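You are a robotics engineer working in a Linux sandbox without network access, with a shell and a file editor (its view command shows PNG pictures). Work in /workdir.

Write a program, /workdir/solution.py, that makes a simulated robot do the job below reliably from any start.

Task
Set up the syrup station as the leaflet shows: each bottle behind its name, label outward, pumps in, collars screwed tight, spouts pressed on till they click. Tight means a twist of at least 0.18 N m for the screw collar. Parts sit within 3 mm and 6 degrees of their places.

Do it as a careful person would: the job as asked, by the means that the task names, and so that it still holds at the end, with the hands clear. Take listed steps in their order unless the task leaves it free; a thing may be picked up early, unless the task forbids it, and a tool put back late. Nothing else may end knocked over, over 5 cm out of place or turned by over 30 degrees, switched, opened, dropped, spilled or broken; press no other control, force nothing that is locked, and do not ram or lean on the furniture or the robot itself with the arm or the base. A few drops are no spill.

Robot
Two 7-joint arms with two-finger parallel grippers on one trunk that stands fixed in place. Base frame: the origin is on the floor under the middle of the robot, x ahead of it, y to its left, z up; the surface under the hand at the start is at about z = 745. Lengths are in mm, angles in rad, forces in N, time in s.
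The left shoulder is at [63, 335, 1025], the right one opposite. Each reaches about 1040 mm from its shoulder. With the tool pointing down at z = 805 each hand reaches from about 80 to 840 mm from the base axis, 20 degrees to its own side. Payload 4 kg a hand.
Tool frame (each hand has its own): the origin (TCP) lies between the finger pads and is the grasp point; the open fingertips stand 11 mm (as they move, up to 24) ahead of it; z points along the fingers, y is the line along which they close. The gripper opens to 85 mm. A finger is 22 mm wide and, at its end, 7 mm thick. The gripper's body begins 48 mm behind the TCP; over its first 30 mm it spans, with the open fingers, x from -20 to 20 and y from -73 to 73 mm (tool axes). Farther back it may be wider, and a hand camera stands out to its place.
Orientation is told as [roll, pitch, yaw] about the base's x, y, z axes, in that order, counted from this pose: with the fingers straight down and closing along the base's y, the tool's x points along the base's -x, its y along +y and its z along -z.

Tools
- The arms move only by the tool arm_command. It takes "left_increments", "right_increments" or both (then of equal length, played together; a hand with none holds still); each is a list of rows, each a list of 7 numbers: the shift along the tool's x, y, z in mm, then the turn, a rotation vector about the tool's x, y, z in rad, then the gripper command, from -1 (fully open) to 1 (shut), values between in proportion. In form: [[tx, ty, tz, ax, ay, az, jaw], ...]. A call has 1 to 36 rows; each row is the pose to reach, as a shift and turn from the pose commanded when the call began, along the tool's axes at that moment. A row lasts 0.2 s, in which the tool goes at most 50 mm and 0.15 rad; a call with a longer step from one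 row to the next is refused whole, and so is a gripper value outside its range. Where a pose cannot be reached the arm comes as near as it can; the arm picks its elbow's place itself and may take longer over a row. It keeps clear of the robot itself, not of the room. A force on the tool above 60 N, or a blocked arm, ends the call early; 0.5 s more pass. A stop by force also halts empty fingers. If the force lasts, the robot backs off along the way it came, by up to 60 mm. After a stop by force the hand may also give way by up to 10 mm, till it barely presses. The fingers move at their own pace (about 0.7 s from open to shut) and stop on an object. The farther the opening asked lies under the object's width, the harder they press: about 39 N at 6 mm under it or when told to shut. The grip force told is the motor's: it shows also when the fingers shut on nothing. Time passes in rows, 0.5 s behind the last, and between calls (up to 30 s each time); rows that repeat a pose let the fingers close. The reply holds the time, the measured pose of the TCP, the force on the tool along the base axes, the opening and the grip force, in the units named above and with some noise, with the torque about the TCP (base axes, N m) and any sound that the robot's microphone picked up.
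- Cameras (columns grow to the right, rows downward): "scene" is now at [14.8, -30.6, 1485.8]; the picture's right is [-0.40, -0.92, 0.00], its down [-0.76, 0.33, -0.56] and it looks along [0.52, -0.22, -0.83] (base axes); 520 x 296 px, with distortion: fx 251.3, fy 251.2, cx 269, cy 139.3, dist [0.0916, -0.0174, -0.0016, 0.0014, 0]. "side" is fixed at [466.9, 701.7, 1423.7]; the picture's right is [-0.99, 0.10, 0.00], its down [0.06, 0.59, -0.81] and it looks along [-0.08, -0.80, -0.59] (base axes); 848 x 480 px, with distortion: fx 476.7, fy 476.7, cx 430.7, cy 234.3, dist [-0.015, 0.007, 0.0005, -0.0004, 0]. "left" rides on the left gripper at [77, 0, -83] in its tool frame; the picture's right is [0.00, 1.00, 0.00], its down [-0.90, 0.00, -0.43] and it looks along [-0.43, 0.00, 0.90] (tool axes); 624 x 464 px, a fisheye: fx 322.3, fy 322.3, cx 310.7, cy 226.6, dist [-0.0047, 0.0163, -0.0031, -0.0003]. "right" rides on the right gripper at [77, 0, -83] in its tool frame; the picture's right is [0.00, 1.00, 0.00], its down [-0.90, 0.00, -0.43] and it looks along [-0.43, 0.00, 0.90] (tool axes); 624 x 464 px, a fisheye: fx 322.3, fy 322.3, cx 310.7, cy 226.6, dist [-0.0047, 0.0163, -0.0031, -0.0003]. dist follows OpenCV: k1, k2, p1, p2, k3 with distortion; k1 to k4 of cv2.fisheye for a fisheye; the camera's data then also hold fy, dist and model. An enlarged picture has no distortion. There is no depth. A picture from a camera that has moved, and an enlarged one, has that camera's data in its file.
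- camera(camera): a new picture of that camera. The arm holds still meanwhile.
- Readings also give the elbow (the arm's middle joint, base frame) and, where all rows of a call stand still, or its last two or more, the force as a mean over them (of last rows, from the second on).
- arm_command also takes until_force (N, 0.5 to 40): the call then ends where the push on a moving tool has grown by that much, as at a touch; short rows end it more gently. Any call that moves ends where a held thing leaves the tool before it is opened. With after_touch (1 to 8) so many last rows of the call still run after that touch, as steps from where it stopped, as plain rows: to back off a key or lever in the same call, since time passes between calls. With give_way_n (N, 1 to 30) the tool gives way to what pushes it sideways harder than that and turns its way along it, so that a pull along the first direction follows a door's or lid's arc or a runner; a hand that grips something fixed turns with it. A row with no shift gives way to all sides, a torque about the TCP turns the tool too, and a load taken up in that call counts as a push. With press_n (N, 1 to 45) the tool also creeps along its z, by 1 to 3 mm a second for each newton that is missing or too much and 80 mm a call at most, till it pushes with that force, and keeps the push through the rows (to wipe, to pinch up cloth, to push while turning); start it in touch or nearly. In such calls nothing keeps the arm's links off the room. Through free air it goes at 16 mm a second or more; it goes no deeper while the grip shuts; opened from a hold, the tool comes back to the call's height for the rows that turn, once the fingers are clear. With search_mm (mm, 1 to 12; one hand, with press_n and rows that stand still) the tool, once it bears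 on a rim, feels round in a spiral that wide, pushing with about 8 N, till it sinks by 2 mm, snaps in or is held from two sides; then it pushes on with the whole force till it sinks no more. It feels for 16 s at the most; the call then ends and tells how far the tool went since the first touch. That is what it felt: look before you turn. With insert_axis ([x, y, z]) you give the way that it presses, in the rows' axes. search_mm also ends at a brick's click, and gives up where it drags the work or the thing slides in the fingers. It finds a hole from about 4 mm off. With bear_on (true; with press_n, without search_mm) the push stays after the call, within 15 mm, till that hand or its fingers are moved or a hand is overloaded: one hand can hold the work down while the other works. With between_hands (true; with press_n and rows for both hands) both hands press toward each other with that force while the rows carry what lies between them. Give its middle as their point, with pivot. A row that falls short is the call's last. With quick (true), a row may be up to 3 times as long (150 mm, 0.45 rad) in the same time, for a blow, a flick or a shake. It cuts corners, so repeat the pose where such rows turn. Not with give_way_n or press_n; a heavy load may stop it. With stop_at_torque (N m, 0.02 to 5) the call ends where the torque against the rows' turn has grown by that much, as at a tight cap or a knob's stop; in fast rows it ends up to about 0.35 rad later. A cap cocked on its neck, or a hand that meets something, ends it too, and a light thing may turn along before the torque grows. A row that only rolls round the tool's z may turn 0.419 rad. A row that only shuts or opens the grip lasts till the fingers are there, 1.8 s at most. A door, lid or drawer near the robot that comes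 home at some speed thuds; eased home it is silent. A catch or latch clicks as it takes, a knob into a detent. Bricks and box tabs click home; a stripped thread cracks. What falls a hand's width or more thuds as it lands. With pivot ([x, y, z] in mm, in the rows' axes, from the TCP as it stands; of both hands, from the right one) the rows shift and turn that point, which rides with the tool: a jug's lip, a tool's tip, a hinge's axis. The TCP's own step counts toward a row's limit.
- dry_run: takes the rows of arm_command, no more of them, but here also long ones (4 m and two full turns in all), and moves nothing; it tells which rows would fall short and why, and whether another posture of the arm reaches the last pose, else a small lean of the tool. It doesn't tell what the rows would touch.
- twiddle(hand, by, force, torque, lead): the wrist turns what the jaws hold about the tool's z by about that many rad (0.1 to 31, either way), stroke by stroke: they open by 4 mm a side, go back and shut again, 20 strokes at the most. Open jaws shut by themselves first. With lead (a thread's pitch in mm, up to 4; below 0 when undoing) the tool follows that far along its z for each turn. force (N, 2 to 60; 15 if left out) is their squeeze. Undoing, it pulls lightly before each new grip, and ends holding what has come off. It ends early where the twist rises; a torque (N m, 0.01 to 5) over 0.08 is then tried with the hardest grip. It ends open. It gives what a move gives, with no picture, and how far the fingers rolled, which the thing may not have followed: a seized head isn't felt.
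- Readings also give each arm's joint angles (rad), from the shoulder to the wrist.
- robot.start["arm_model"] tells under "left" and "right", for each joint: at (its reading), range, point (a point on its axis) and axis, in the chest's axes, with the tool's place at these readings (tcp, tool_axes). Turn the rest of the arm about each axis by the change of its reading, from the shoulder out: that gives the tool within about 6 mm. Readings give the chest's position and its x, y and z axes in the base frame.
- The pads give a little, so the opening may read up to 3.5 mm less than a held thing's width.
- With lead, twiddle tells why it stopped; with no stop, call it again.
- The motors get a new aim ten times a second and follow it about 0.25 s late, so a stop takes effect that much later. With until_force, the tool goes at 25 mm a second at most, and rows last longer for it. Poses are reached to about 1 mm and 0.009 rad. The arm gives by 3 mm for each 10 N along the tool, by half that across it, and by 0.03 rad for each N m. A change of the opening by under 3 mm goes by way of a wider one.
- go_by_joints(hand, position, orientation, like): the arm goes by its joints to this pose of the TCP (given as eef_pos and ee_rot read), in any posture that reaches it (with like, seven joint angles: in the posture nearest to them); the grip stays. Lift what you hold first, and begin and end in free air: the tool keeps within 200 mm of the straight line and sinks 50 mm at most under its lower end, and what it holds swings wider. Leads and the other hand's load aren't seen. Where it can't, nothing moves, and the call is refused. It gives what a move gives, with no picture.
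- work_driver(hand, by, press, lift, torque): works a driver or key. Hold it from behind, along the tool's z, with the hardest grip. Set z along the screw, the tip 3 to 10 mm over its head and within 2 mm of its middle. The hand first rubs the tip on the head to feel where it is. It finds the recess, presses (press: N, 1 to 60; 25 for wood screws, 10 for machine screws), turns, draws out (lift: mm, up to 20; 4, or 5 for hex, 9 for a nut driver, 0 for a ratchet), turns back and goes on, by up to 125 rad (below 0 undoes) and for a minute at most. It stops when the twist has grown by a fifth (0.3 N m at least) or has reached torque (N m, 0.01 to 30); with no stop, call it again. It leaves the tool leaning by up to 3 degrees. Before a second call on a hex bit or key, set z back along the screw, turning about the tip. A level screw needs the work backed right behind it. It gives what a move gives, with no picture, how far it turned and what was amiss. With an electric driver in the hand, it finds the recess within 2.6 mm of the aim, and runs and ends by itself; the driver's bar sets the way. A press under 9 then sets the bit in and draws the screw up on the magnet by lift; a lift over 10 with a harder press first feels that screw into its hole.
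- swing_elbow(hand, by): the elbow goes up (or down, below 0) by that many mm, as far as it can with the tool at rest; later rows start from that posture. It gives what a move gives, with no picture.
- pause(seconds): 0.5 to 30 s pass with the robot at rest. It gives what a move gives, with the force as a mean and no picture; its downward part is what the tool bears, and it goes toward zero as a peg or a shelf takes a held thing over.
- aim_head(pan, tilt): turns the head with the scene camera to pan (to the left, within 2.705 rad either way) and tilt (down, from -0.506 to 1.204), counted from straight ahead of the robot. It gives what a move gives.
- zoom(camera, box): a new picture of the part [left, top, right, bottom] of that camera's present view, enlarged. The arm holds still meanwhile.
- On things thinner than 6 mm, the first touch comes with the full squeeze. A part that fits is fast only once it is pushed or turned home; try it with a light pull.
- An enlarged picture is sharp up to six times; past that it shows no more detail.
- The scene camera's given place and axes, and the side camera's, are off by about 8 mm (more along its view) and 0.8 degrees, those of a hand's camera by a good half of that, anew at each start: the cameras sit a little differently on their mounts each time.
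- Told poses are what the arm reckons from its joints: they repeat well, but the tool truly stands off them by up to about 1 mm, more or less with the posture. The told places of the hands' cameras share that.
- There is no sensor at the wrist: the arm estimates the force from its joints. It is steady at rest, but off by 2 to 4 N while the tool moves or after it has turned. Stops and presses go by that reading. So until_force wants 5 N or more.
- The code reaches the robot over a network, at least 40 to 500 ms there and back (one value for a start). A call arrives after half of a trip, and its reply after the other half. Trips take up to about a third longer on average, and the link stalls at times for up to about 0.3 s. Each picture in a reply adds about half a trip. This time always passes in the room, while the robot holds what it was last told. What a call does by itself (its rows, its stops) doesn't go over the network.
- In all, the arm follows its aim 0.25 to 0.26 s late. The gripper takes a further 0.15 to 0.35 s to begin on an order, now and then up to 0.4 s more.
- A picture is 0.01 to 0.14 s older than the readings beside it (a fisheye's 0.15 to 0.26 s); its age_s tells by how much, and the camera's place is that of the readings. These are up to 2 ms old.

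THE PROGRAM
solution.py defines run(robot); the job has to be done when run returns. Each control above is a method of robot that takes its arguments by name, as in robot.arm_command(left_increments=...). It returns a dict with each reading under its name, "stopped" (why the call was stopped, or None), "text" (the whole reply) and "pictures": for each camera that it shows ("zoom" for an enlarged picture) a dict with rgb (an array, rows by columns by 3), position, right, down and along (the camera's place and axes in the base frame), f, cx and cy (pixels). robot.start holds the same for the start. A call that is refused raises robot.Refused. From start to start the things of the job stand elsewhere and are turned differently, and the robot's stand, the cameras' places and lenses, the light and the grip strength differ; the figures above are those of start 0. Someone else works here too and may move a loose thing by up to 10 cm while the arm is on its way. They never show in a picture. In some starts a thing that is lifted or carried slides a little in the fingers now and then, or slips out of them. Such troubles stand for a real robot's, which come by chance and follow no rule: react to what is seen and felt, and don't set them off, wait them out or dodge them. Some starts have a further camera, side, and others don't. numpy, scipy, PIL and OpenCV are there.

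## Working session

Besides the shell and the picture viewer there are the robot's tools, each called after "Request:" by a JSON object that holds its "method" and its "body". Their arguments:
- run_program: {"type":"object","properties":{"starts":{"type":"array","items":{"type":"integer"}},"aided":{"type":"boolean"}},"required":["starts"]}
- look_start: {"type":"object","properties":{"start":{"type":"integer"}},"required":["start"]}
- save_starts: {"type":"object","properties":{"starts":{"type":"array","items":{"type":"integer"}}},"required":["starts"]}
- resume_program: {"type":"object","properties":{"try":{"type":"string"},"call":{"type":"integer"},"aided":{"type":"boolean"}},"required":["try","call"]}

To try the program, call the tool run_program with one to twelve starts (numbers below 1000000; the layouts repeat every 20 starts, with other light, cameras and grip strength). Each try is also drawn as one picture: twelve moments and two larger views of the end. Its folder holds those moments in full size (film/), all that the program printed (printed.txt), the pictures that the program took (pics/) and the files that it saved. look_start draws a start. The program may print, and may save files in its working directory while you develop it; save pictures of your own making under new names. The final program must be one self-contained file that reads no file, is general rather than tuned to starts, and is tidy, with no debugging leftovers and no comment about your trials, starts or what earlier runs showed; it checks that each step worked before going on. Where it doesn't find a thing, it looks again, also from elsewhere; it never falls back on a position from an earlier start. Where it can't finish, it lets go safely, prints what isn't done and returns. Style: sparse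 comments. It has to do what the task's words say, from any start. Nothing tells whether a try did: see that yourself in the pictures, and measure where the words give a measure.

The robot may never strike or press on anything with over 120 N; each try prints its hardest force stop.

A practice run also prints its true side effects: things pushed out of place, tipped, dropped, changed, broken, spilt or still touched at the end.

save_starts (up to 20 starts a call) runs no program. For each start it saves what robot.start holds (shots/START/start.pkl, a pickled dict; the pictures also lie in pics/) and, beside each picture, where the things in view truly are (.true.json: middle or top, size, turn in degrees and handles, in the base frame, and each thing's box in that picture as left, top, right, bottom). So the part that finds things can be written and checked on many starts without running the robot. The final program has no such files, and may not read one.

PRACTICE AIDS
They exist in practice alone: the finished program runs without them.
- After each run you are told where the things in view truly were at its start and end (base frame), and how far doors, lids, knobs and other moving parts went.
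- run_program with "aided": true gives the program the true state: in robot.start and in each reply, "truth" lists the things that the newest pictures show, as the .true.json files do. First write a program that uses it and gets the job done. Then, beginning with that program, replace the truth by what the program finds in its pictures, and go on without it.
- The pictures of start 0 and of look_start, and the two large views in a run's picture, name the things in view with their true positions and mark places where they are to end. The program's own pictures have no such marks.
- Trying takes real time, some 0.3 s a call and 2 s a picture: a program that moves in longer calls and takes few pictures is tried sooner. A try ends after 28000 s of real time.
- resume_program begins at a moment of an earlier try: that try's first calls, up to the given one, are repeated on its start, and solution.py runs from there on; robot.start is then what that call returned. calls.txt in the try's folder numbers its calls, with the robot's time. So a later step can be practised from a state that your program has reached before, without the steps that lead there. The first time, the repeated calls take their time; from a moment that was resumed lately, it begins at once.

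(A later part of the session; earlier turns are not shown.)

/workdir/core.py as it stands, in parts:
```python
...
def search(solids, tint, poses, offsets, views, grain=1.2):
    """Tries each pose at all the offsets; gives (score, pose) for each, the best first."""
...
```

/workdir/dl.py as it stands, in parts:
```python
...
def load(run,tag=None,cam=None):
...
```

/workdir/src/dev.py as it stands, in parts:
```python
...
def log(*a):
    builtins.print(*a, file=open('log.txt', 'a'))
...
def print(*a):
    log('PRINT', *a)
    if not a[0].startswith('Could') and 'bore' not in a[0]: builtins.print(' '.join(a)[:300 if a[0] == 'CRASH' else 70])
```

```bash
cd /workdir; cat src/a_parts.py src/c_arm.py src/dev.py; cat mg; cat lg; cat cl; cat sm
```

```text
def ramp(value, zero, one):
    return np.clip((value - zero) / (one - zero), 0, 1)


# Colour tests take the three channels of View.colour.

def is_teal(light, red, blue):
    return ramp(red, -0.1, -0.2) * ramp(blue - red, 0.08, 0.16)


def is_plain(light, red, blue):
    return ramp(abs(red), 0.24, 0.1) * ramp(abs(blue), 0.18, 0.08)


def is_white(light, red, blue):
    return is_plain(light, red, blue) * ramp(light, 0.4, 0.85)


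def is_black(light, red, blue):
    return is_plain(light, red, blue) * ramp(light, 1.0, 0.7)


def is_gold(light, red, blue):
    return ramp(red - 2 * blue, 0.3, 0.65) * ramp(blue, -0.15, -0.3)


def is_green(light, red, blue):
    return ramp(red, 0.0, -0.15) * ramp(blue, -0.08, -0.18)


def is_brown(light, red, blue):
    return ramp(red, 0.0, 0.15) * ramp(blue, -0.03, -0.09) * ramp(blue, -0.4, -0.28)


def is_red(light, red, blue):
    return ramp(red, 0.08, 0.28) * ramp(blue, -0.09, -0.04)


@dataclass(eq=False)
class Kind:
    """A part's origin lies on its axis where it bears on its seat; x points to its label or nozzle."""
    name: str
    tint: object
    solids: list
    count: int
    mark: float  # the height at which its colour shows best
    symmetry: int  # the turns that give the same outline; 0 if it is round
    width: float  # where it is gripped
    grip_floor: float  # how far down the fingertips come
    grip_depths: tuple
    grip_ways: tuple  # degrees
    seat: float  # its place above the caddy's foot
    plunge: float  # how far above that it is lined up
    spare_grips: tuple = ()  # (axis, width) of more round places by which to pick it up
    rests: tuple = ((0, 0),)  # the leans about x and y, in degrees, in which it can be set down

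    @cached_property
    def skin(self):
        return skin_of(self.solids, 5)

    @property
    def top(self):
        return [solid for solid in self.solids if solid.middle[2] > 0]


CADDY = [box((-40, 40), (-120, 120), (0, 36))]
POCKETS = (-80, 0, 80)
CADDY_TOP = [Solid([(x, y, 36) for x in (-40, 40) for y in (-120, 120)], UP)] + [
    Solid(square(27, 36) + [0, y, 0], UP) for y in POCKETS]
BOARD_THICKNESS, RACK_HEIGHT, RACK_SPAN = 12, 126, 110

GLASS = [Solid(np.vstack([square(22.5, 0, 8), square(24, 1.6, 8), square(24, 97, 8), square(14, 110, 6)]), clear=True),
         lathe((13.4, 110), (13.4, 130), clear=True),
         Solid(square(22, 90, 7.3), UP), Solid(ring(13.4, 130), UP), Solid(ring(11.4, 130), UP)]
MINT, CARAMEL, RASPBERRY = BOTTLES = [
    Kind(f"{name} bottle", tint, GLASS, count=1, mark=80, symmetry=4, width=48, grip_floor=69, grip_depths=(14,),
         grip_ways=(0, 90, 180, 270), seat=8, plunge=44)
    for name, tint in (("mint", is_green), ("caramel", is_brown), ("raspberry", is_red))]
PUMP = Kind("pump", is_white,
            [lathe((13.1, 0), (13.1, 1.8)), lathe((7.5, 1.8), (7.5, 18.6), (4, 21.6)),
             lathe((4, 21), (4, 41), (3, 42)), Solid(ring(3, 42), UP),
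             lathe((9.3, 0), (9.3, -34), (3, -40), count=16), lathe((3, -40), (3, -118), count=12)],
            count=3, mark=4, symmetry=0, width=15, grip_floor=3.8, grip_depths=(8, 4),
            grip_ways=tuple(range(0, 360, 15)), seat=138, plunge=134,
            spare_grips=((shift(z=-17), 18.6),), rests=((0, 85),))
COLLAR = Kind("collar", is_gold,
              [lathe((17.9, 0), (17.9, 18)), Solid(ring(8.4, 18), UP), Solid(ring(17.9, 18), UP),
               Solid(ring(14.5, 0), -UP)],
              count=3, mark=16, symmetry=0, width=36, grip_floor=2, grip_depths=(8,),
              grip_ways=tuple(range(0, 360, 15)), seat=131.5, plunge=82,
              spare_grips=((shift(z=4), 36),), rests=((0, 0), (0, 90)))
SPOUT = Kind("spout", is_black,
             [lathe((14, 13.7), (14, 20), (12, 22)), lathe((9.8, 0), (9.8, 14)), Solid(ring(12, 22), UP),
              rod((10, 0, 18.4), (34.2, 0, 17.8), 3.5), rod((34.2, 0, 17.8), (40, 0, 12.2), 3.4)],
             count=3, mark=17, symmetry=1, width=28, grip_floor=8, grip_depths=(9, 6),
             grip_ways=(11, -11, 169, 191, 34, -34, 146, 214), seat=170, plunge=38,
             spare_grips=((shift(27, 0, 18) @ turn(y=PI / 2), 7), (shift(z=2), 19.6), (shift(z=10), 28)),
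             rests=((0, 0), (15, 0), (-15, 0), (75, 0), (-75, 0), (105, 0), (-105, 0), (17, -86), (-17, -86)))
KINDS = BOTTLES + [PUMP, COLLAR, SPOUT]


@dataclass(eq=False)
class Thing:
    kind: Kind
    pose: np.ndarray
    pocket: object = None  # set once it is fitted
    label_known: bool = False
    proven: bool = False  # its place or its tightness has been checked

    @property
    def mark(self):
        return apply(self.pose, [0, 0, self.kind.mark])


UPPER_ARM, FOREARM, HAND = 420.8, 314.3, 309.5


def rows_through(poses, stride):
    steps = [step_of(inverse(a) @ b) for a, b in zip(poses, poses[1:])]
    lengths = np.array([max(norm(s[:3]) / stride, norm(s[3:]) / 0.14, 1e-6) for s in steps])
    ends = np.cumsum(lengths)
    count = int(np.ceil(ends[-1]))
    shares = np.ones(count) if count < 2 else np.r_[0.5, np.ones(count - 1), 0.5]
    rows = []
    for at in np.cumsum(shares) / shares.sum() * ends[-1]:
        k = min(np.searchsorted(ends, at), len(steps) - 1)
        rows.append(poses[k] @ nudge(steps[k] * (1 - (ends[k] - at) / lengths[k])))
    return rows


class Arm:
    def __init__(self, link, side):
        self.link, self.side = link, side
        self.outward = 1 if side == "left" else -1
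        start = link.reply
        chest = pose_of(start["chest position"], np.array(start["chest axes"]).T)
        self.shoulder = apply(chest, link.robot.start["arm_model"][side]["point"][1])
        self.aim = self.pose
        self.opening = 85.0
        self.lens = View(link.call("camera", camera=side)["pictures"][side])
        self.mount = inverse(self.pose) @ self.lens.told
        self.fix, self.caddy, self.other = np.eye(4), None, None

    def reading(self, name):
        return np.array(self.link.reply[f"{self.side}_{name}"], float)

    @property
    def pose(self):
        rotation = Rotation.from_euler("xyz", self.reading("ee_rot")).as_matrix()
        return pose_of(self.reading("eef_pos"), rotation @ DOWNWARD)

    @property
    def gap(self):
        return float(self.reading("finger_gap"))

    @property
    def rest(self):
        further = 0 if self.caddy is None else max(0, self.outward * self.caddy[1, 3] + 30)
        return np.array([240, self.outward * (390 + further), TABLE_GUESS + 320])

    def limbs(self, tool):
        """The upper arm and the forearm as vectors, with the elbow straight up."""
        reach = tool[:3, 3] - HAND * tool[:3, 2] - self.shoulder
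        span, along = norm(reach), unit(reach)
        a = min(UPPER_ARM, (span ** 2 + UPPER_ARM ** 2 - FOREARM ** 2) / (2 * span))
        upper = a * along + np.sqrt(UPPER_ARM ** 2 - a * a) * unit(UP - along[2] * along)
        return upper, reach - upper

    def posture(self, tool):
        """The span from shoulder to wrist, the wrist's bend, and its roll (0 to 2 pi)."""
        upper, fore = self.limbs(tool)
        back = -unit(fore) @ tool[:3, :3]
        under = np.cross(np.cross(UP, upper + fore), fore)
        bend = np.copysign(np.arccos(np.clip(-back[2], -1, 1)), under @ tool[:3, 2])
        return norm(upper + fore), bend, heading(back) % (2 * PI)

    def strain(self, tool, margin=0):
        span, bend, roll = self.posture(tool)
        room = norm((apply(tool, [0 * UP, -HAND * UP]) - self.other.rest)[:, :2]).min()
        if not (245 + margin < span < 729 - margin and 0.15 < bend < 1.95 and 0.25 < roll < 6 and room > 230):
            return np.inf
        return (max(0, span - 690) / 30 + max(0, 285 - span) / 30 + max(0, 0.4 - bend) * 3
                + max(0, 0.6 - roll) * 5 + max(0, roll - 4.4))

    def yaws(self, start, goal):
        """The tool's yaw at both ends, counted so that the wrist does not cross its stop."""
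        first, last = self.posture(start)[2], self.posture(goal)[2]
        if start is self.aim:
            felt = PI - self.outward * self.reading("joint angles")[6]
            first = felt + wrap(first - felt)
        a, b = yaw_and_lean(start)[0], yaw_and_lean(goal)[0]
        swept = wrap(heading(goal[:3, 3] - self.shoulder) - heading(start[:3, 3] - self.shoulder))
        rough = a + last - first + swept
        return a, rough + wrap(b - rough)

    def play(self, poses, openings=None, **options):
        """Runs the poses as rows and tells why they were cut short, if they were."""
        openings = openings or [self.opening] * len(poses)
        for i in range(0, len(poses), 36):
            rows = [[*step_of(inverse(self.aim) @ pose).tolist(), float(1 - opening / 42.5)]
                    for pose, opening in zip(poses[i:i + 36], openings[i:i + 36])]
            reply = self.link.call("arm_command", **{f"{self.side}_increments": rows}, **options)
            last = i + len(rows) - 1
            self.opening = openings[last]
            if reply["stopped"] or "out of reach" in reply["text"]:
                self.aim = self.pose
                return reply["stopped"] or "out of reach"
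            self.aim = poses[last]
        return None

    def move(self, *legs, stride=45.0):
        """Each leg is a pose or a list of poses; the hand slows down between legs."""
        rows = [self.aim]
        for leg in legs:
            rows += rows_through([rows[-1], *np.reshape(leg, (-1, 4, 4))], stride)
        if trouble := legs and self.play(rows[1:] + rows[-1:]):
            raise Setback(f"the {self.side} arm was stopped: {trouble}")
        self.aim = self.aim @ nudge(0.2 * step_of(inverse(self.aim) @ self.pose))

    def feel(self, goal, force, stride=5.0):
        """Moves slowly towards the goal; tells whether something stopped it."""
        return self.play(rows_through([self.aim, goal], stride), until_force=force) is not None

    def grip(self, opening):
        if abs(opening - self.opening) > 0.5:
            self.play([self.aim], [opening])

    def unwind(self, goal):
        """Goes to a pose by the joints, ending with the elbow straight up, from where rows let it drift."""
        (upper, fore), (_, bend, roll) = self.limbs(goal), self.posture(goal)
        bearing = heading(upper + fore)
        first, second = (np.arctan2(x, z) for x, _, z in apply(turn(z=-bearing), [upper, fore]))
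        like = np.array([-self.outward * bearing, first, 0, second - first, 0, bend, self.outward * (PI - roll)])
        angles = Rotation.from_matrix(goal[:3, :3] @ DOWNWARD).as_euler("xyz")
        with suppress(self.link.robot.Refused):
            self.link.call("go_by_joints", hand=self.side, position=goal[:3, 3].tolist(),
                           orientation=angles.tolist(), like=like.tolist())
            self.aim = self.pose
        return apart(self.aim, goal) < 5

    def look(self, points=None):
        """A picture from the hand: all of its view, or enlarged around the points."""
        if points is None:
            picture = self.link.call("camera", camera=self.side)["pictures"][self.side]
        else:
            self.lens.pose = self.pose @ self.mount @ self.fix
            reply = self.link.call("zoom", camera=self.side, box=self.lens.box_around(points))
            picture = reply["pictures"]["zoom"]
        return View(picture, self.fix, [(self.pose, hand_solids(self.gap + 4))], self.lens.white)

    def viewpoint(self, target, distance, yaw, lean=(0.0, 0.0)):
        tool = tool_pose(target, yaw, lean)
        sight = np.array([-np.sin(0.2), 0, np.cos(0.2)])
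        return tool @ shift(*(-distance * sight - self.mount[:3, 3]))


class Link:
    """Passes calls to the robot; keeps the newest readings and counts the clicks that still hold."""

    def __init__(self, robot):
        self.robot, self.reply, self.clicks = robot, robot.start, 0

    def call(self, name, **arguments):
        reply = getattr(self.robot, name)(**arguments)
        if "left_eef_pos" in reply:
            self.reply = reply
        heard = " ".join(line for line in reply["text"].splitlines() if line.startswith("heard"))
        self.clicks = max(0, self.clicks + heard.count("snap") + heard.count("click") - heard.count("pop"))
        return reply


import os, pickle, time, builtins, traceback
np.set_printoptions(suppress=True, precision=2, linewidth=200)
def log(*a):
    builtins.print(*a, file=open('log.txt', 'a'))
class Tap:
    def __init__(s, robot):
        s._r = robot; s.start = dict(robot.start); s.Refused = robot.Refused; s.n = 0; s.last = robot.start; s.truth = None
        if 'arm_model' not in s.start: s.start['arm_model'] = pickle.load(open('/workdir/shots/0/start.pkl', 'rb'))['arm_model']
        os.makedirs('rec', exist_ok=True); s.tag = ''
    def __getattr__(s, name):
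        def f(**k):
            r = getattr(s._r, name)(**k); s.n += 1
            if 'left_eef_pos' in r: s.last = r
            if r.get('pictures'):
                (c, p), = r['pictures'].items()
                s.truth = r.get('truth')
                q = dict(p); q['rgb'] = cv2.imencode('.png', np.asarray(p['rgb'])[:, :, ::-1])[1]
                pickle.dump(dict(pic=q, cam=k['camera'], truth=r.get('truth'), tag=s.tag, state={a: b for a, b in s.last.items() if a.startswith(('left_', 'right_'))}), open('rec/%03d.pkl' % s.n, 'wb'))
            side = 'left' if 'left_increments' in k or k.get('hand') == 'left' or k.get('camera') == 'left' else 'right'
            extra = [l[:160] for l in r['text'].split('\n') if not l.startswith(('time', 'left_', 'right_', 'chest', 'head', 'pictures', 'left joints', 'right joints', 'taken')) and 'cy of its own' not in l]
            opts = {a: b for a, b in k.items() if not a.endswith('increments')}
            g = lambda n: s.last[side + '_' + n]
            builtins.print(s.n, name, side[0], 't', s.last['time'], opts or '', *(() if name in ('camera', 'zoom', 'dry_run') else ('p', g('eef_pos'), 'r', g('ee_rot'), 'F', g('ft_force'), 'Tz', g('ft_torque')[2], 'gap', g('finger_gap'), g('grip_force'), 'el', g('elbow'), 'q7', g('joint angles')[6])), extra or '', file=open('calls.log', 'a'))
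            return r
        return f
TAP = None
def _true(kind, pose):
    if not TAP.truth: return ''
    mid = {'pump': [0, 0, -38], 'collar': [0, 0, 9], 'spout': [14.7, 0, 11]}.get(kind.name, [0, 0, 65])
    T = [t for t in TAP.truth if (t['name'] == 'syrup pump' if kind is PUMP else kind.name[:4] in t['name'])]
    if not T: return ''
    c = apply(pose, mid); t = min(T, key=lambda t: norm(c - t['centre']))
    return 'err %s yaw %.1f tilt %s' % (np.round(c - t['centre'], 1), np.degrees(wrap(heading(pose[:3, 0]) - np.radians(t['yaw'] - 90))) * bool(kind.symmetry), t['tilt'])
def _short(a):
    if isinstance(a, Thing): return a.kind.name[:4] + str(a.pose[:3, 3].round())
    if isinstance(a, Kind): return a.name[:4]
    if isinstance(a, Arm): return a.side[0]
    if isinstance(a, np.ndarray) and a.shape == (4, 4): return str(a[:3, 3].round(1)) + '/%.0f' % np.degrees(tilt_of(a))
    if isinstance(a, (list, tuple)): return '(' + ' '.join(map(_short, a)) + ')'
    if isinstance(a, (float, np.floating)): return '%.2f' % a
    return str(a)
def _wrap(name):
    f = getattr(Job, name)
    def g(self, *a, **k):
        old, TAP.tag = TAP.tag, name; t = time.process_time(); n = TAP.n
        try: r = f(self, *a, **k)
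        except Setback as e: log('#%d-%d t%.0f' % (n, TAP.n, TAP.last['time']), name, _short(a), 'SETBACK', e); raise
        finally: TAP.tag = old
        log('#%d-%d t%.0f' % (n, TAP.n, TAP.last['time']), name, _short(a), '' if r is None else '-> ' + _short(r), 'cpu %.1f' % (time.process_time() - t))
        if name in ('install', 'screw', 'calibrate'): _save(self)
        return r
    setattr(Job, name, g)
def _save(job):
    sc = job.scene
    pickle.dump(dict(arms=[(a.fix, a.caddy, a.lens.white, a.opening, a.aim) for a in job.arms], arm=job.arms.index(job.arm), names=[KINDS.index(k) for k in job.names],
                     scene=(sc.board, sc.half * 2, sc.caddy), holes=sc.rack_holes, pegs=sc.pegs, head=job.head_caddy, clicks=job.link.clicks, things=[(KINDS.index(t.kind), t.pose, t.pocket, t.label_known, t.proven) for t in sc.things], time=TAP.last['time']), open('rec/state_%03d.st' % TAP.n, 'wb'))
def _restore(job, path):
    d = pickle.load(open(path, 'rb'))
    for a, s in zip(job.arms, d['arms']): a.fix, a.caddy, a.lens.white, a.opening, a.aim = s
    job.arm = job.arms[d['arm']]; job.names = [KINDS[k] for k in d['names']]; job.scene = Scene(*d['scene']); job.scene.rack_holes = d['holes']
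    job.scene.pegs = d.get('pegs', [np.array([115, y, 0]) for y in (170, 238, 306)]); job.head_caddy = d.get('head', job.scene.caddy); job.head_view = View(job.link.call('camera', camera='scene')['pictures']['scene'])
    job.link.clicks = sum(KINDS[t[0]] is SPOUT and t[2] is not None for t in d['things'])
    for k, p, pk, l, ti in d['things']:
        job.scene.things.append(Thing(KINDS[k], p, pk, l, ti))
for _n in 'find_station calibrate touch_caddy hunt read_label plan take carry insert put_down install collar_depth stroke screw inspect relay survey'.split():
    if hasattr(Job, _n): _wrap(_n)
_fit_near, _fit_held, _run, _add = fit_near, fit_held, run, Scene.add
def fit_near(kind, pose, views, *a):
    s, p = _fit_near(kind, pose, views, *a); log('     near#%d' % TAP.n, kind.name[:4], '%.2f' % s, 'moved', (p - pose)[:3, 3].round(1), _true(kind, p)); return s, p
def fit_held(kind, tool, gap, hold, view):
    s, h = _fit_held(kind, tool, gap, hold, view)
    log('     held#%d' % TAP.n, kind.name[:4], '%.2f' % s, h[:3, 3].round(1), 'd', (h - hold)[:3, 3].round(1), np.degrees(step_of(h @ inverse(hold))[3:]).round(1), _true(kind, tool @ h)); return s, h
def _add2(self, kind, pose):
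    r = _add(self, kind, pose)
    if r: log('     found#%d' % TAP.n, kind.name[:4], _short(pose), _true(kind, pose))
    return r
Scene.add = _add2
_fit_fallen, _pof = fit_fallen, print_on_faces
def fit_fallen(kind, place, views):
    s, p = _fit_fallen(kind, place, views); log('     fallen#%d' % TAP.n, kind.name[:4], '%.2f' % s, _short(p), _true(kind, p)); return s, p
def print_on_faces(pose, view):
    a = _pof(pose, view); log('     print#%d' % TAP.n, TAP.tag, a.round(3).tolist()); return a
def run(robot):
    global TAP
    TAP = Tap(robot); log(os.getcwd())
    try: globals().get('dev_run', _run)(TAP)
    except Exception: log(traceback.format_exc()); print('CRASH', traceback.format_exc()[-300:])
    import resource
    log('END t', TAP.last['time'], 'calls', TAP.n, 'cpu', time.process_time(), 'MB', resource.getrusage(0).ru_maxrss // 1024)
def print(*a):
    log('PRINT', *a)
    if not a[0].startswith('Could') and 'bore' not in a[0]: builtins.print(' '.join(a)[:300 if a[0] == 'CRASH' else 70])
#!/usr/bin/env python
import sys,glob,re,pickle,numpy as np
from t18 import caddy
for r in sorted(glob.glob(f'/workdir/runs/{sys.argv[1]}*')):
    L=open(r+'/log.txt').read(); C=open(r+'/calls.log').read(); s=int(r.split('start')[1])
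    mn=lambda p:min(map(float,re.findall(p,L)),default=9)
    a={};b={}
    for f in sorted(glob.glob(r+'/rec/*.pkl')):
        for t in pickle.load(open(f,'rb'))['truth'] or []:
            if 'collar' in t['name'] and 885<t['centre'][2]<900:
                k=round((t['centre'][1]-caddy(s)[1])/80); (a if t['centre'][2]>896 else b)[k]=t['yaw']
    el=[eval(m) for m in re.findall(r'(?m)^\d+ \w+ r .* el (\[.*?\])',C)]
    ins=[int(y)-int(x) for x,y in re.findall(r'#(\d+)-(\d+) t\d+ insert',L)]
    F=max(np.linalg.norm(eval(m)) for m in re.findall(r' F (\[.*?\])',C))
    print(s,'grip %.0f'%max(map(float,re.findall(r'gap \S+ (\S+) el',C))),'near',*['%.2f'%mn(r'near#\d+ %s (\S+)'%k) for k in('(?:mint|cara|rasp)','pump','coll','spou')],
      'held',*['%.2f'%mn(r'held#\d+ %s (\S+)'%k) for k in('(?:mint|cara|rasp)','pump','coll','spou')],'over',[int((a[k]-b[k])%360) for k in b if k in a],'Nm',*re.findall(r'bore (\S+)',L),
      'strokes',L.count(' stroke '),'ins',[i for i in ins if i>5],'F %.0f'%F,'wall %.0f'%(min(e[1] for e in el)-caddy(s)[1]+675),*[f'{w}:{C.count(w)}' for w in('leant','crack','thud','pop','left the tool','out of reach') if w in C],*(['fallen'] if 'fallen' in L else []))
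    for l in re.findall(r'PRINT ((?:Could|Not).*)',L)[:5]: print('     ',l[:130])
#!/bin/bash
grep -v -E "near#.* 0\.[0-4]. moved|fallen#[0-9]+ \w+ 0\.[0-4]|install| hunt |plan .*\)  cpu|plan .*\(\(0 \[" /workdir/runs/$1*/log.txt | sed -E 's/ \(\(.{60,}\)\)\)? ->/ ->/; s/ cpu .*//; s/ +/ /g' | cut -c1-${3:-140} | head -${2:-60}
#!/usr/bin/env python
import sys,re
r,a,b=sys.argv[1],int(sys.argv[2]),int(sys.argv[3])
for l in open(f'/workdir/runs/{r}/calls.log'):
    if a<=int(l.split()[0])<=b and (len(sys.argv)>4 or l.split()[1] not in('zoom','camera')):
        l=l.replace('arm_command ','').replace(', ',' ').replace("'",'').replace('stop_at_torque: ','T').replace('until_force: ','U')
        l=re.sub(r' el \[.*?\]','',l); l=re.sub(r'r \[\S+ \S+ (\S+)\]',r'y\1',l); l=re.sub(r'stopped in row (\d+) \(\w+ hand\)',r'STOP\1',l)
        print(l.strip()[:190])
#!/bin/bash
# summary of a batch
for r in /workdir/runs/$1*; do echo "== $(basename $r) grip $(grep -o "gap [0-9.]* [0-9.]*" $r/calls.log | awk '{print $NF}' | sort -n | tail -1) $(grep END $r/log.txt | cut -c1-60)"
grep -E "SETBACK" $r/log.txt | grep -v -E " (install|screw) " | sed -E 's/\(.*\) SETBACK/:/' | cut -c1-130 | head -${2:-12}; grep -E "screw.*SETBACK|PRINT (Not|The)|Error" $r/log.txt | cut -c1-130
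grep -E "heard: (thud|crack|pop)|left the tool" $r/calls.log | sed -E "s/ (arm_command|pause) .*q7 \S+//" | cut -c1-110 | head -8
python - $r <<'PY'
import sys,re,numpy as np
for l in open(sys.argv[1]+'/log.txt'):
    m=re.search(r'held#(\d+) (\w+) (\S+) \[.*?\] d \[(.*?)\] \[(.*?)\]',l)
    if m:
        d=np.array(m.group(4).split(),float); a=np.array(m.group(5).split(),float)
        if abs(d).max()>3 or abs(a).max()>4 or float(m.group(3))<.5: print('  slide',l.strip()[4:150])
PY
done
```

```bash
cd /workdir; cat src/b_view.py src/c_find.py
```

```text
class View:
    def __init__(self, picture, fix=np.eye(4), blockers=(), white=np.ones(3)):
        axes = np.array([picture["right"], picture["down"], picture["along"]], float).T
        self.told = pose_of(picture["position"], Rotation.from_matrix(axes).as_matrix())
        self.pose = self.told @ fix
        self.focal = np.array([picture["f"], picture.get("fy", picture["f"])], float)
        self.centre = np.array([picture["cx"], picture["cy"]], float)
        self.model, self.dist = picture.get("model"), picture.get("dist")
        self.rgb = np.asarray(picture["rgb"], np.float32)
        self.size = np.array(self.rgb.shape[1::-1])
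        self.blockers, self.white = list(blockers), white
        self.maps = {}

    @property
    def eye(self):
        return self.pose[:3, 3]

    def behind(self, bodies):
        view = copy.copy(self)
        view.blockers = self.blockers + bodies
        return view

    def project(self, points):
        p = (np.asarray(points, float) - self.eye) @ self.pose[:3, :3]
        xy = p[..., :2] / np.maximum(p[..., 2:], 1.0)
        if self.model == "fisheye":
            r = np.maximum(norm(xy), 1e-9)[..., None]
            t = np.arctan(r)
            xy = xy / r * t * np.polyval([*self.dist[::-1], 1], t * t)
        elif self.dist is not None:
            k1, k2, p1, p2, k3 = self.dist
            r2 = np.minimum((xy ** 2).sum(-1, keepdims=True), 2.5)
            skew = np.array([p2, p1])
            xy = xy * (np.polyval([k3, k2, k1, 1], r2) + 2 * (xy @ skew)[..., None]) + r2 * skew
        return xy * self.focal + self.centre

    def box_around(self, points):
        pixels = self.project(points)
        middle = np.clip((pixels.min(0) + pixels.max(0)) / 2, 20, self.size - 20)
        half = np.maximum(np.ptp(pixels, axis=0) / 2, 40)
        return np.r_[np.maximum(middle - half, 0), np.minimum(middle + half, self.size)].astype(int).tolist()

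    def scale(self, point):
        """Pixels to the mm at a point."""
        return norm(self.project(point + self.pose[:3, 0]) - self.project(point))

    def sees(self, points, margin=1.5):
        pixels = self.project(points)
        seen = (pixels > 3).all(1) & (pixels < self.size - 4).all(1)
        seen &= unit(points - self.eye) @ self.pose[:3, 2] > 0.5
        for pose, solids in self.blockers:
            seen &= ~hidden(solids, apply(inverse(pose), self.eye), apply(inverse(pose), points), margin)
        return seen

    @property
    def colour(self):
        """Brightness, red less green, and blue less green."""
        if "colour" not in self.maps:
            rgb = cv2.GaussianBlur(self.rgb / np.float32(self.white), (0, 0), 1.0)
            rgb *= 85 / (np.median(rgb[::4, ::4].mean(2)) + 1)
            light = rgb.mean(2)
            hue = (rgb[..., [0, 2]] - rgb[..., [1]]) / (light[..., None] + 10)
            self.maps["colour"] = np.dstack([light / 120, hue])
        return self.maps["colour"]

    def tint(self, test):
        if test not in self.maps:
            self.maps[test] = np.float32(test(*np.moveaxis(self.colour, 2, 0)))
        return self.maps[test]

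    def grain(self, blur):
        """The way that edges run, as a double angle."""
        if blur not in self.maps:
            smooth = cv2.GaussianBlur(self.colour, (0, 0), 0.6 * blur)
            dy, dx = (d * blur for d in np.gradient(smooth, axis=(0, 1)))
            xx, yy, xy = (dx * dx).sum(2), (dy * dy).sum(2), (dx * dy).sum(2)
            field = np.dstack([xx - yy, 2 * xy]) / (xx + yy + 0.03 ** 2)[..., None]
            self.maps[blur] = cv2.GaussianBlur(field, (0, 0), 0.5 * blur)
        return self.maps[blur]

    def edges(self, pixels, normals, reach):
        """For each pixel, how far along its normal the likeliest edge lies, and its strength."""
        along = np.arange(-np.ceil(reach) - 1, np.ceil(reach) + 1.1, 0.5)
        profile = sample(self.colour, pixels[:, None] + along[:, None] * normals[:, None])
        strength = norm(profile[:, 2:] - profile[:, :-2])
        before, here, after = strength[:, :-2], strength[:, 1:-1], strength[:, 2:]
        peaks = np.sqrt(here) * (here >= before) * (here >= after)
        best = np.arange(len(pixels)), (peaks * np.exp(-0.5 * (along[2:-2] / reach) ** 2)).argmax(1)
        bend = np.minimum(before[best] - 2 * here[best] + after[best], -1e-6)
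        between = np.clip((before[best] - after[best]) / (4 * bend), -0.25, 0.25)
        return along[2:-2][best[1]] + between, peaks[best] ** 2


def sample(image, pixels):
    return cv2.remap(image, np.float32(pixels), None, cv2.INTER_LINEAR, borderMode=cv2.BORDER_REPLICATE)


def hidden(solids, eye, points, margin):
    result = np.zeros(len(points), bool)
    rays = unit(points - eye)
    for solid in solids:
        near = norm(np.cross(rays, solid.middle - eye)) < solid.radius + margin
        if solid.faces is None and near.any():
            result[near] |= solid.hides(eye, points[near], margin)
    return result


def outline(solids, pose, view, spacing=1.5):
    """The points of a thing at which a view shows edges, with their normals in the picture."""
    eye = apply(inverse(pose), view.eye)
    points, normals = [np.zeros((0, 3))], [np.zeros((0, 2))]
    for solid in solids:
        if solid.faces is not None and unit(eye - solid.middle) @ solid.faces < 0.1:
            continue
        pixels = view.project(apply(pose, solid.corners))
        hull = cv2.convexHull(np.float32(pixels), returnPoints=False)[:, 0]
        a, b = hull, np.roll(hull, -1)
        sides = solid.corners[b] - solid.corners[a]
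        lengths = norm(np.cross(sides, unit(eye - solid.middle)))
        ends = np.cumsum(lengths)
        at = np.arange(spacing / 2, ends[-1], spacing)
        k = np.searchsorted(ends, at)
        points.append(solid.corners[b[k]] - sides[k] * ((ends[k] - at) / lengths[k])[:, None])
        normals.append(unit(pixels[b[k]] - pixels[a[k]])[:, ::-1] * [1, -1])
    points, normals = np.vstack(points), np.vstack(normals)
    seen = view.sees(apply(pose, points)) & ~hidden([s for s in solids if not s.clear], eye, points, -0.15)
    return points[seen], normals[seen]


def matches(solids, pose, view, reach):
    points, normals = outline(solids, pose, view)
    if len(points) < 8:
        return None
    pixels, scale = view.project(apply(pose, points)), view.scale(apply(pose, points.mean(0)))
    offset, strength = view.edges(pixels, normals, max(2.0, reach * scale))
    return points, pixels + offset[:, None] * normals, normals / scale, ramp(strength, 0.01, 0.04)


def misses(match, pose, view):
    points, found, normals, weight = match
    return ((view.project(apply(pose, points)) - found) * normals).sum(1) * weight


def refine(solids, pose, views, slack, reaches):
    """Fits a pose to the edges. The rows of slack are the steps (base axes) that it may take."""
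    def moved(x):
        step = x @ slack
        return pose_of(pose[:3, 3] + step[:3], turn(*step[3:])[:3, :3] @ pose[:3, :3])

    x = np.zeros(len(slack))
    for reach in reaches:
        found = [(match, view) for view in views if (match := matches(solids, moved(x), view, reach))]
        x = least_squares(lambda x: np.concatenate([0.5 * x] + [misses(m, moved(x), v) for m, v in found]),
                          x, loss="cauchy", f_scale=reach / 3, max_nfev=8).x
    return moved(x)


def support(solids, pose, views):
    """The share of a thing's visible outline on which the pictures have an edge."""
    hits, count = 0.0, 10
    for view in views:
        points, normals = outline(solids, pose, view)
        if len(points):
            near = max(1.0, 0.4 * view.scale(apply(pose, points.mean(0))))
            offset, strength = view.edges(view.project(apply(pose, points)), normals, 3 * near)
            errors = offset - grid(0.5, *[1.5 * (len(views) > 1)] * 2) @ normals.T * near  # views disagree a little
            hits += (ramp(abs(errors), 1.4 * near, 0.7 * near) @ ramp(strength, 0.01, 0.025)).max()
            count += len(points)
    return hits / count


def search(solids, tint, poses, offsets, views, grain=1.2):
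    """Tries each pose at all the offsets; gives (score, pose) for each, the best first."""
    results = []
    for pose in poses:
        total, count = np.zeros(len(offsets)), 10
        for view in views:
            points, normals = outline(solids, pose, view, 2.5 * grain)
            if len(points) < 5:
                continue
            world = apply(pose, points)
            blur = max(1, round(grain * view.scale(world.mean(0))))
            pixels = view.project(world)
            slopes = np.array([view.project(world + axis) - pixels for axis in np.eye(3)])
            pixels = np.float32(pixels + np.tensordot(offsets, slopes, 1))
            nx, ny = normals.T
            total += np.tensordot(sample(view.grain(blur), pixels), np.c_[nx * nx - ny * ny, 2 * nx * ny])
            for side in (-1, 1):
                total -= side * sample(view.tint(tint), pixels + np.float32(side * 1.5 * blur * normals)).sum(1)
            count += len(points)
        results.append((total.max() / count, shift(*offsets[total.argmax()]) @ pose))
    return sorted(results, key=lambda result: -result[0])


def spot_caddy(view, caddy):
    """The caddy's pose as one view alone has it, or None."""
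    turned = [caddy @ shift(z=z) @ turn(z=angle) for angle in np.linspace(-0.09, 0.09, 7) for z in (-9, 0, 9)]
    fits = [refine(CADDY_TOP[:1], pose, [view], np.diag([9, 9, 9, 0.01, 0.01, 0.05]), (4, 2.5, 1.2, 0.8))
            for _, pose in search(CADDY_TOP, is_plain, turned, grid(3, 39, 39, 0), [view], 2.5)[:5]]
    best = max(fits, key=lambda pose: support(CADDY_TOP, pose, [view]))
    return best if support(CADDY_TOP[:1], best, [view]) > 0.65 else None


def calibrate(sightings, caddy, mount, height_slack):
    """Fits a camera's true place on its mount and the caddy's pose to several views at once."""
    def unpack(x):
        fix = nudge(x[:6] * [5, 5, 7, 0.008, 0.008, 0.008])
        for (_, view), sag in zip(sightings, x[10:].reshape(-1, 6) * [0.5, 0.5, 0.5, 0.0015, 0.0015, 0.003]):
            view.pose = view.told @ inverse(mount) @ nudge(sag) @ mount @ fix
        return caddy @ shift(*x[6:9] * [30, 30, height_slack]) @ turn(z=0.1 * x[9]), fix

    def errors(x):
        pose = unpack(x)[0]
        return np.concatenate([0.1 * x] + [0.3 * misses(match, pose, view) for match, view in sightings])

    x = least_squares(errors, np.zeros(10 + 6 * len(sightings))).x
    return unpack(least_squares(errors, x, loss="soft_l1", f_scale=0.15).x)


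ON_LEVEL = np.diag([5, 5, 0, 0, 0, 0.2])[[0, 1, 5]]
ANYHOW = np.diag([4, 4, 4, 0.1, 0.1, 0.1])
PRINTED = 0.03


def yaw_steps(kind, step):
    period = 2 * PI / kind.symmetry if kind.symmetry else step
    return np.linspace(0, period, round(period / step), endpoint=False)


def rectangle_of(mask, points):
    """The largest patch of a mask over a level grid, as a pose (x across it, to the robot) and a size."""
    labels, count = ndimage.label(ndimage.binary_opening(ndimage.binary_fill_holes(mask), iterations=3))
    if count == 0:
        return None, np.zeros(2)
    patch = points[labels == np.bincount(labels[labels > 0]).argmax()]
    boxes = []
    for yaw in np.radians(np.arange(90, 270, 0.5)):
        along = apply(turn(z=-yaw), patch)[:, :2]
        ends = []
        for values in along.T:
            counts, edges = np.histogram(values, np.arange(values.min() - 9, values.max() + 9))
            counts = ndimage.gaussian_filter1d(counts * 1.0, 2)
            ends.append(edges[:-1][counts > 0.5 * counts.max()][[0, -1]] + 0.5)
        middle, size = np.mean(ends, axis=1), np.ptp(ends, axis=1)
        fit = 2 * (abs(along - middle) < size / 2).all(1).sum() * 9 - size.prod()
        boxes.append((fit * (size[0] < size[1]), turn(z=yaw) @ shift(*middle, patch[0, 2]), size))
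    return max(boxes, key=lambda found: found[0])[1:]


def find_station(view):
    """The board's pose and size and the caddy's rough pose, from far off; or None."""
    points = level_grid(3, 450, 750) + [500, 0, TABLE_GUESS + BOARD_THICKNESS]
    seen = view.sees(points.reshape(-1, 3)).reshape(points.shape[:2])
    colours = sample(view.rgb, view.project(points))[seen]
    grey = np.median(colours / (colours.mean(1, keepdims=True) + 1), axis=0)
    view.white = grey / grey.mean()
    board, size = rectangle_of(seen & (sample(view.tint(is_teal), view.project(points)) > 0.5), points)
    if size[0] < 150:
        return None
    inside = (abs(apply(inverse(board), points)[..., :2]) < size / 2 - 35).all(-1)
    metal = sample(view.tint(is_plain), view.project(points + 36 * UP)) > 0.5
    caddy, extent = rectangle_of(inside & metal, points)
    return (board, size, caddy) if np.allclose(extent, (80, 240), atol=25) else None


def read_plates(view, caddy):
    """The bottle for each pocket, by the colour of the name in front of it; or None."""
    hues = []
    for y in POCKETS:
        points = apply(caddy, grid(2, 0, 24, 6) + [40, y, 18])
        hues.append(sample(view.colour, view.project(points)[None])[0, :, 1:].sum(1).mean())
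    if np.diff(np.sort(hues)).min() < 0.12:
        return None
    return [BOTTLES[rank] for rank in np.argsort(np.argsort(hues))]


def colour_share(kind, pose, views):
    """How much of its colour a thing shows where it is thought to be; None if that is out of sight."""
    points = apply(pose, ring(0.33 * kind.width, kind.mark, 12))
    shares = [sample(view.tint(kind.tint), view.project(points)[None]).mean()
              for view in views if view.sees(points).all()]
    return max(shares, default=None)


def print_on_faces(pose, view):
    """For each face of a bottle, how much print it shows; nan for one that is out of sight."""
    amounts = np.full(4, np.nan)
    for k in range(4):
        face = pose @ turn(z=k * PI / 2) @ shift(24, 0, 57)
        points = apply(face, grid(0.75, 0, 12, 15))
        if unit(view.eye - face[:3, 3]) @ face[:3, 0] > 0.2 and view.sees(points[::7]).mean() > 0.95:
            light = sample(view.colour, view.project(points).reshape(33, 41, 2))[..., 0]
            rows = light.mean(0)
            amounts[k] = (rows - ndimage.gaussian_filter1d(rows, 6, mode="nearest")).std() / rows.mean()
    return amounts


def peaks_of(score, points, width, least):
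    peaks = (score == ndimage.maximum_filter(score, int(width))) & (score > least)
    return points[peaks][np.argsort(-score[peaks])]


def spots(kind, views, points, step):
    """The places of a level grid at which the views show a patch of a kind's colour and size."""
    width = max(kind.width, 24) / step
    total, count = 0, 0
    for view in views:
        seen = view.sees(points.reshape(-1, 3)).reshape(points.shape[:2])
        tint = sample(view.tint(kind.tint), view.project(points)) * seen
        near, far = (ndimage.gaussian_filter(tint, k * width) for k in (0.25, 0.8))
        total, count = total + np.sqrt(np.maximum(near - far, 0)) * seen, count + seen
    return peaks_of(total / np.maximum(count, 1), points, width, 0.33)


def lumps(kind, views, centre):
    """The places round a centre, at any height, where the views agree on something small of a kind's colour."""
    points = level_grid(4, 260, 260)[:, :, None] + np.outer(range(-6, 60, 8), UP) + centre
    score = 1.0
    for view in views:
        shown = view.tint(kind.tint)
        if kind is PUMP:  # the table is nearly as white
            shown = 2 * shown * np.log(np.maximum(view.colour[..., 0] / 0.4, 1))
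        disc = cv2.getStructuringElement(cv2.MORPH_ELLIPSE, [int(1.8 * kind.width * view.scale(centre))] * 2)
        shown = np.minimum(cv2.morphologyEx(shown, cv2.MORPH_TOPHAT, disc), 1)
        shares = sample(shown, view.project(points).reshape(len(points), -1, 2)).ravel()
        score *= np.where(view.sees(points.reshape(-1, 3)), shares, 0.25)
    return peaks_of(ndimage.gaussian_filter(score.reshape(points.shape[:3]), (1.7, 1.7, 0.8)), points, 7, 0.07)


def best_fit(solids, found, views, slack, first=(2.5,)):
    fits = [refine(solids, pose, views, slack, (*first, 1.5, 0.8, 0.6)) for _, pose in found]
    return max(((support(solids, pose, views), pose) for pose in fits), key=lambda fit: fit[0])


def fit_upright(kind, place, views):
    poses = [shift(*place) @ turn(z=yaw) for yaw in yaw_steps(kind, 0.13)]
    found = search(kind.top, kind.tint, poses, grid(1.5, 15, 15, 0), views)
    return best_fit(kind.top, found[:2], views, ON_LEVEL)


def fit_fallen(kind, place, views):
    """Finds a thing that may lie in any way, with its coloured part near a place."""
    count = {PUMP: 500, COLLAR: 60}.get(kind, 90)
    tilts = np.arccos(np.linspace(1, -1, count))
    poses = [shift(*place) @ turn(z=2.4 * k) @ turn(y=tilt) @ turn(z=spin) @ shift(z=-kind.mark)
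             for k, tilt in enumerate(tilts) for spin in yaw_steps(kind, 0.4)]
    found = search(kind.solids, kind.tint, poses, grid(3, 9, 9, 12), views, 2.2)
    if kind not in (COLLAR, SPOUT):
        poses = [pose @ shift(z=kind.mark) @ turn(y=flip) @ shift(z=z - kind.mark)
                 for _, pose in found[:8] for flip in (0, PI) for z in range(-36, 120, 12)]
        found = search(kind.solids, kind.tint, poses, grid(2, 8, 8, 8), views, 1.5)
    return best_fit(kind.solids, found[:12], views, 2 * ANYHOW, (5, 3.5, 2.5))


def fit_near(kind, pose, views, reach=12):
    """Finds a thing again close to where it was, on the same level."""
    yaws = yaw_steps(kind, 0.08) if kind is SPOUT else (0, -0.08, 0.08)
    poses = [pose_of(pose[:3, 3], (turn(z=yaw) @ pose)[:3, :3]) for yaw in yaws]
    found = search(kind.solids, kind.tint, poses, grid(1, reach, reach, 0), views, 0.8)
    return best_fit(kind.solids, found[:1], views, ON_LEVEL)


def fit_held(kind, tool, gap, hold, view):
    """Finds a load's pose in the fingers, between which it can slide and swing."""
    x, y, z = axes = tool[:3, :3].T
    pinch, still = shift(z=finger_reach(gap) - 8), np.zeros(3)
    spins = np.linspace(-0.5, 0.5, 11) if kind is SPOUT else [0]
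    poses = [tool @ pinch @ turn(y=angle) @ inverse(pinch) @ hold @ turn(z=spin)
             for angle in np.linspace(-0.3, 0.3, 5 if kind is SPOUT else 21) for spin in spins]
    found = search(kind.solids, kind.tint, poses, grid(1, 10, 0, 16) @ axes, [view], 0.7)
    play = 0.05 if kind is SPOUT or gap < kind.width - 3 else 0.003
    sway = np.r_[np.cross(x, (tool @ (hold - pinch))[:3, 3]), x]
    slack = np.array([[*2 * x, *still], [*0.5 * y, *still], [*2 * z, *still], [*still, *0.05 * y], play * sway,
                      [*still, *play * (kind.symmetry > 0) * (tool @ hold)[:3, 2]]])
    kept = best_fit(kind.solids, [(0, tool @ hold)], [view], slack)
    slid = best_fit(kind.solids, found[:3], [view], slack)
    score, pose = slid if slid[0] > kept[0] + 0.04 else kept
    return score, inverse(tool) @ pose
```

```bash
cd /workdir; for r in runs/026_* runs/024_*; do grep -H -E "near#[0-9]+ (mint|cara|rasp) 0\.(4|5|6[0-2])" $r/log.txt | sed 's#runs/##; s#/log.txt##' | sed -E 's/ +/ /g' | while read l; do n=$(echo $l | grep -o 'near#[0-9]*' | tr -dc 0-9); tag=$(python -c "
import pickle;d=pickle.load(open('$r/rec/%03d.pkl'%$n,'rb'));print(d['tag'],d['cam'])"); echo "$l $tag"; done; done | cut -c1-160 | head -50
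```

```text
026_start111: near#132 cara 0.52 moved [ 5.3 -0.3 0. ] err [-16. 10.5 1.7] yaw -8.4 tilt 0 inspect scene
026_start111: near#132 rasp 0.58 moved [3.3 1.4 0. ] err [-15.4 11.3 -2.7] yaw 0.5 tilt 0 inspect scene
026_start118: near#132 cara 0.56 moved [ 3.5 -1.5 0. ] err [-9.9 -6.2 6.3] yaw 1.1 tilt 0 inspect scene
026_start118: near#132 mint 0.54 moved [ 3.4 -0.8 0. ] err [-10.6 -5.2 7.3] yaw 1.6 tilt 0 inspect scene
026_start118: near#132 rasp 0.58 moved [ 1.6 -0.5 0. ] err [-10.4 -5.4 8.2] yaw -1.0 tilt 0 inspect scene
026_start119: near#146 cara 0.60 moved [4.2 0.1 0. ] err [ 3.3 -15.3 20.2] yaw -2.3 tilt 0 inspect scene
026_start120: near#144 cara 0.60 moved [ 3.8 -0.8 0. ] err [ 6. -0.6 15.2] yaw -1.1 tilt 0 inspect scene
026_start121: near#169 cara 0.56 moved [ 3.1 -0.5 0. ] err [-4. -8.4 5.4] yaw -0.4 tilt 0 inspect scene
026_start123: near#141 cara 0.61 moved [4.4 0.6 0. ] err [ 2.9 3.7 -1.4] yaw -1.0 tilt 0 inspect scene
026_start123: near#141 rasp 0.58 moved [5.2 1. 0. ] err [ 6.2 3.3 -3.4] yaw -6.2 tilt 0 inspect scene
026_start124: near#141 cara 0.53 moved [4.4 0.2 0. ] err [ 4.7 -0.4 3. ] yaw -1.3 tilt 0 inspect scene
026_start125: near#144 cara 0.62 moved [ 4. -1.1 0. ] err [ 5. 6. -12.] yaw 0.2 tilt 0 inspect scene
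026_start125: near#144 mint 0.62 moved [ 4. -1.9 0. ] err [ 3.4 6.4 -12.5] yaw 1.0 tilt 0 inspect scene
026_start125: near#144 rasp 0.62 moved [ 2.7 -1.5 0. ] err [ 2.2 6.4 -13. ] yaw 1.6 tilt 0 inspect scene
026_start126: near#133 cara 0.57 moved [ 3.7 -0.1 0. ] err [-6.1 1.9 -9.9] yaw 0.5 tilt 0 inspect scene
024_start101: near#156 cara 0.56 moved [ 3.5 -0.6 0. ] err [ 1.7 11.1 7.8] yaw -1.7 tilt 0 inspect scene
024_start104: near#147 cara 0.59 moved [ 5.6 -0.7 0. ] err [8. 1.1 6.3] yaw -0.6 tilt 0 inspect scene
024_start110: near#136 cara 0.60 moved [ 2.4 -2. 0. ] err [-4.8 -6.9 -6.2] yaw 0.3 tilt 0 inspect scene
024_start110: near#136 rasp 0.60 moved [ 3.3 -1.5 0. ] err [-5. -6.5 -3.8] yaw -0.3 tilt 0 inspect scene
024_start111: near#140 cara 0.59 moved [ 4.8 -1.3 0. ] err [-12.7 9.4 -2.5] yaw -0.9 tilt 0 inspect scene
024_start111: near#140 rasp 0.62 moved [4. 0.1 0. ] err [-14. 10.4 -4.5] yaw 0.2 tilt 0 inspect scene
024_start112: near#142 cara 0.60 moved [ 3.1 -0.8 0. ] err [ 7.7 -8.3 1.6] yaw 1.4 tilt 0 inspect scene
024_start114: near#133 cara 0.61 moved [ 3.8 -0.8 0. ] err [15.9 9.2 0.4] yaw 0.4 tilt 0 inspect scene
024_start115: near#139 rasp 0.61 moved [ 2.4 -1.2 0. ] err [-1.3 0.3 12.8] yaw -0.1 tilt 0 inspect scene
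024_start116: near#133 cara 0.54 moved [ 4.8 -2.3 0. ] err [-2.3 -3.2 3.3] yaw 7.2 tilt 0 inspect scene
024_start116: near#133 mint 0.51 moved [ 5.5 -1.4 0. ] err [-3.7 -2.7 3.6] yaw 7.3 tilt 0 inspect scene
024_start116: near#133 rasp 0.53 moved [ 6.8 -1.4 0. ] err [-4.6 -2.3 3.9] yaw -1.5 tilt 0 inspect scene
```

```bash
cd /workdir; python - <<'E'
import glob,re
for r in sorted(glob.glob('runs/02[46]_*')):
    L=open(r+'/log.txt').read().split('\n')
    for i,l in enumerate(L):
        m=re.search(r'#(\d+)-(\d+) t\d+ insert',l)
        if m and int(m[2])-int(m[1])>5: print(r[5:],int(m[2])-int(m[1]),l[:90])
E
```

```text
024_start110 13 #241-254 t532 insert ([525.2  75.2 889.1]/0 1)  cpu 1.2
024_start112 13 #234-247 t455 insert ([523.9  24.6 888.3]/0 1)  cpu 1.2
024_start113 8 #124-132 t275 insert ([474.2   5.5 764.7]/0 0)  cpu 0.6
024_start113 17 #213-230 t465 insert ([474.7   5.4 888.1]/0 0)  cpu 1.6
024_start113 53 #246-299 t572 insert ([474.1 -74.6 888.1]/0 1)  cpu 5.6
024_start114 9 #227-236 t437 insert ([523.9 -74.3 888.8]/0 1)  cpu 0.7
024_start115 25 #237-262 t471 insert ([425.   75.2 888.4]/0 1)  cpu 2.4
024_start115 21 #416-437 t848 insert ([424.6  -4.8 926.9]/0 2)  cpu 3.2
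024_start116 17 #190-207 t355 insert ([623.2  -5.2 895. ]/0 2)  cpu 1.9
024_start116 17 #263-280 t480 insert ([623.2  -5.2 888.5]/0 2)  cpu 1.7
026_start123 13 #239-252 t518 insert ([524.2 -75.1 888.6]/0 1)  cpu 0.7
026_start125 8 #132-140 t238 insert ([524.7 155.2 765. ]/0 0)  cpu 0.4
026_start125 13 #226-239 t404 insert ([524.7 155.2 888.5]/0 0)  cpu 0.8
026_start125 17 #254-271 t446 insert ([524.6  75.2 888.5]/0 1)  cpu 1.0
026_start125 17 #282-299 t484 insert ([524.5  -4.8 888.5]/0 2)  cpu 1.0
```

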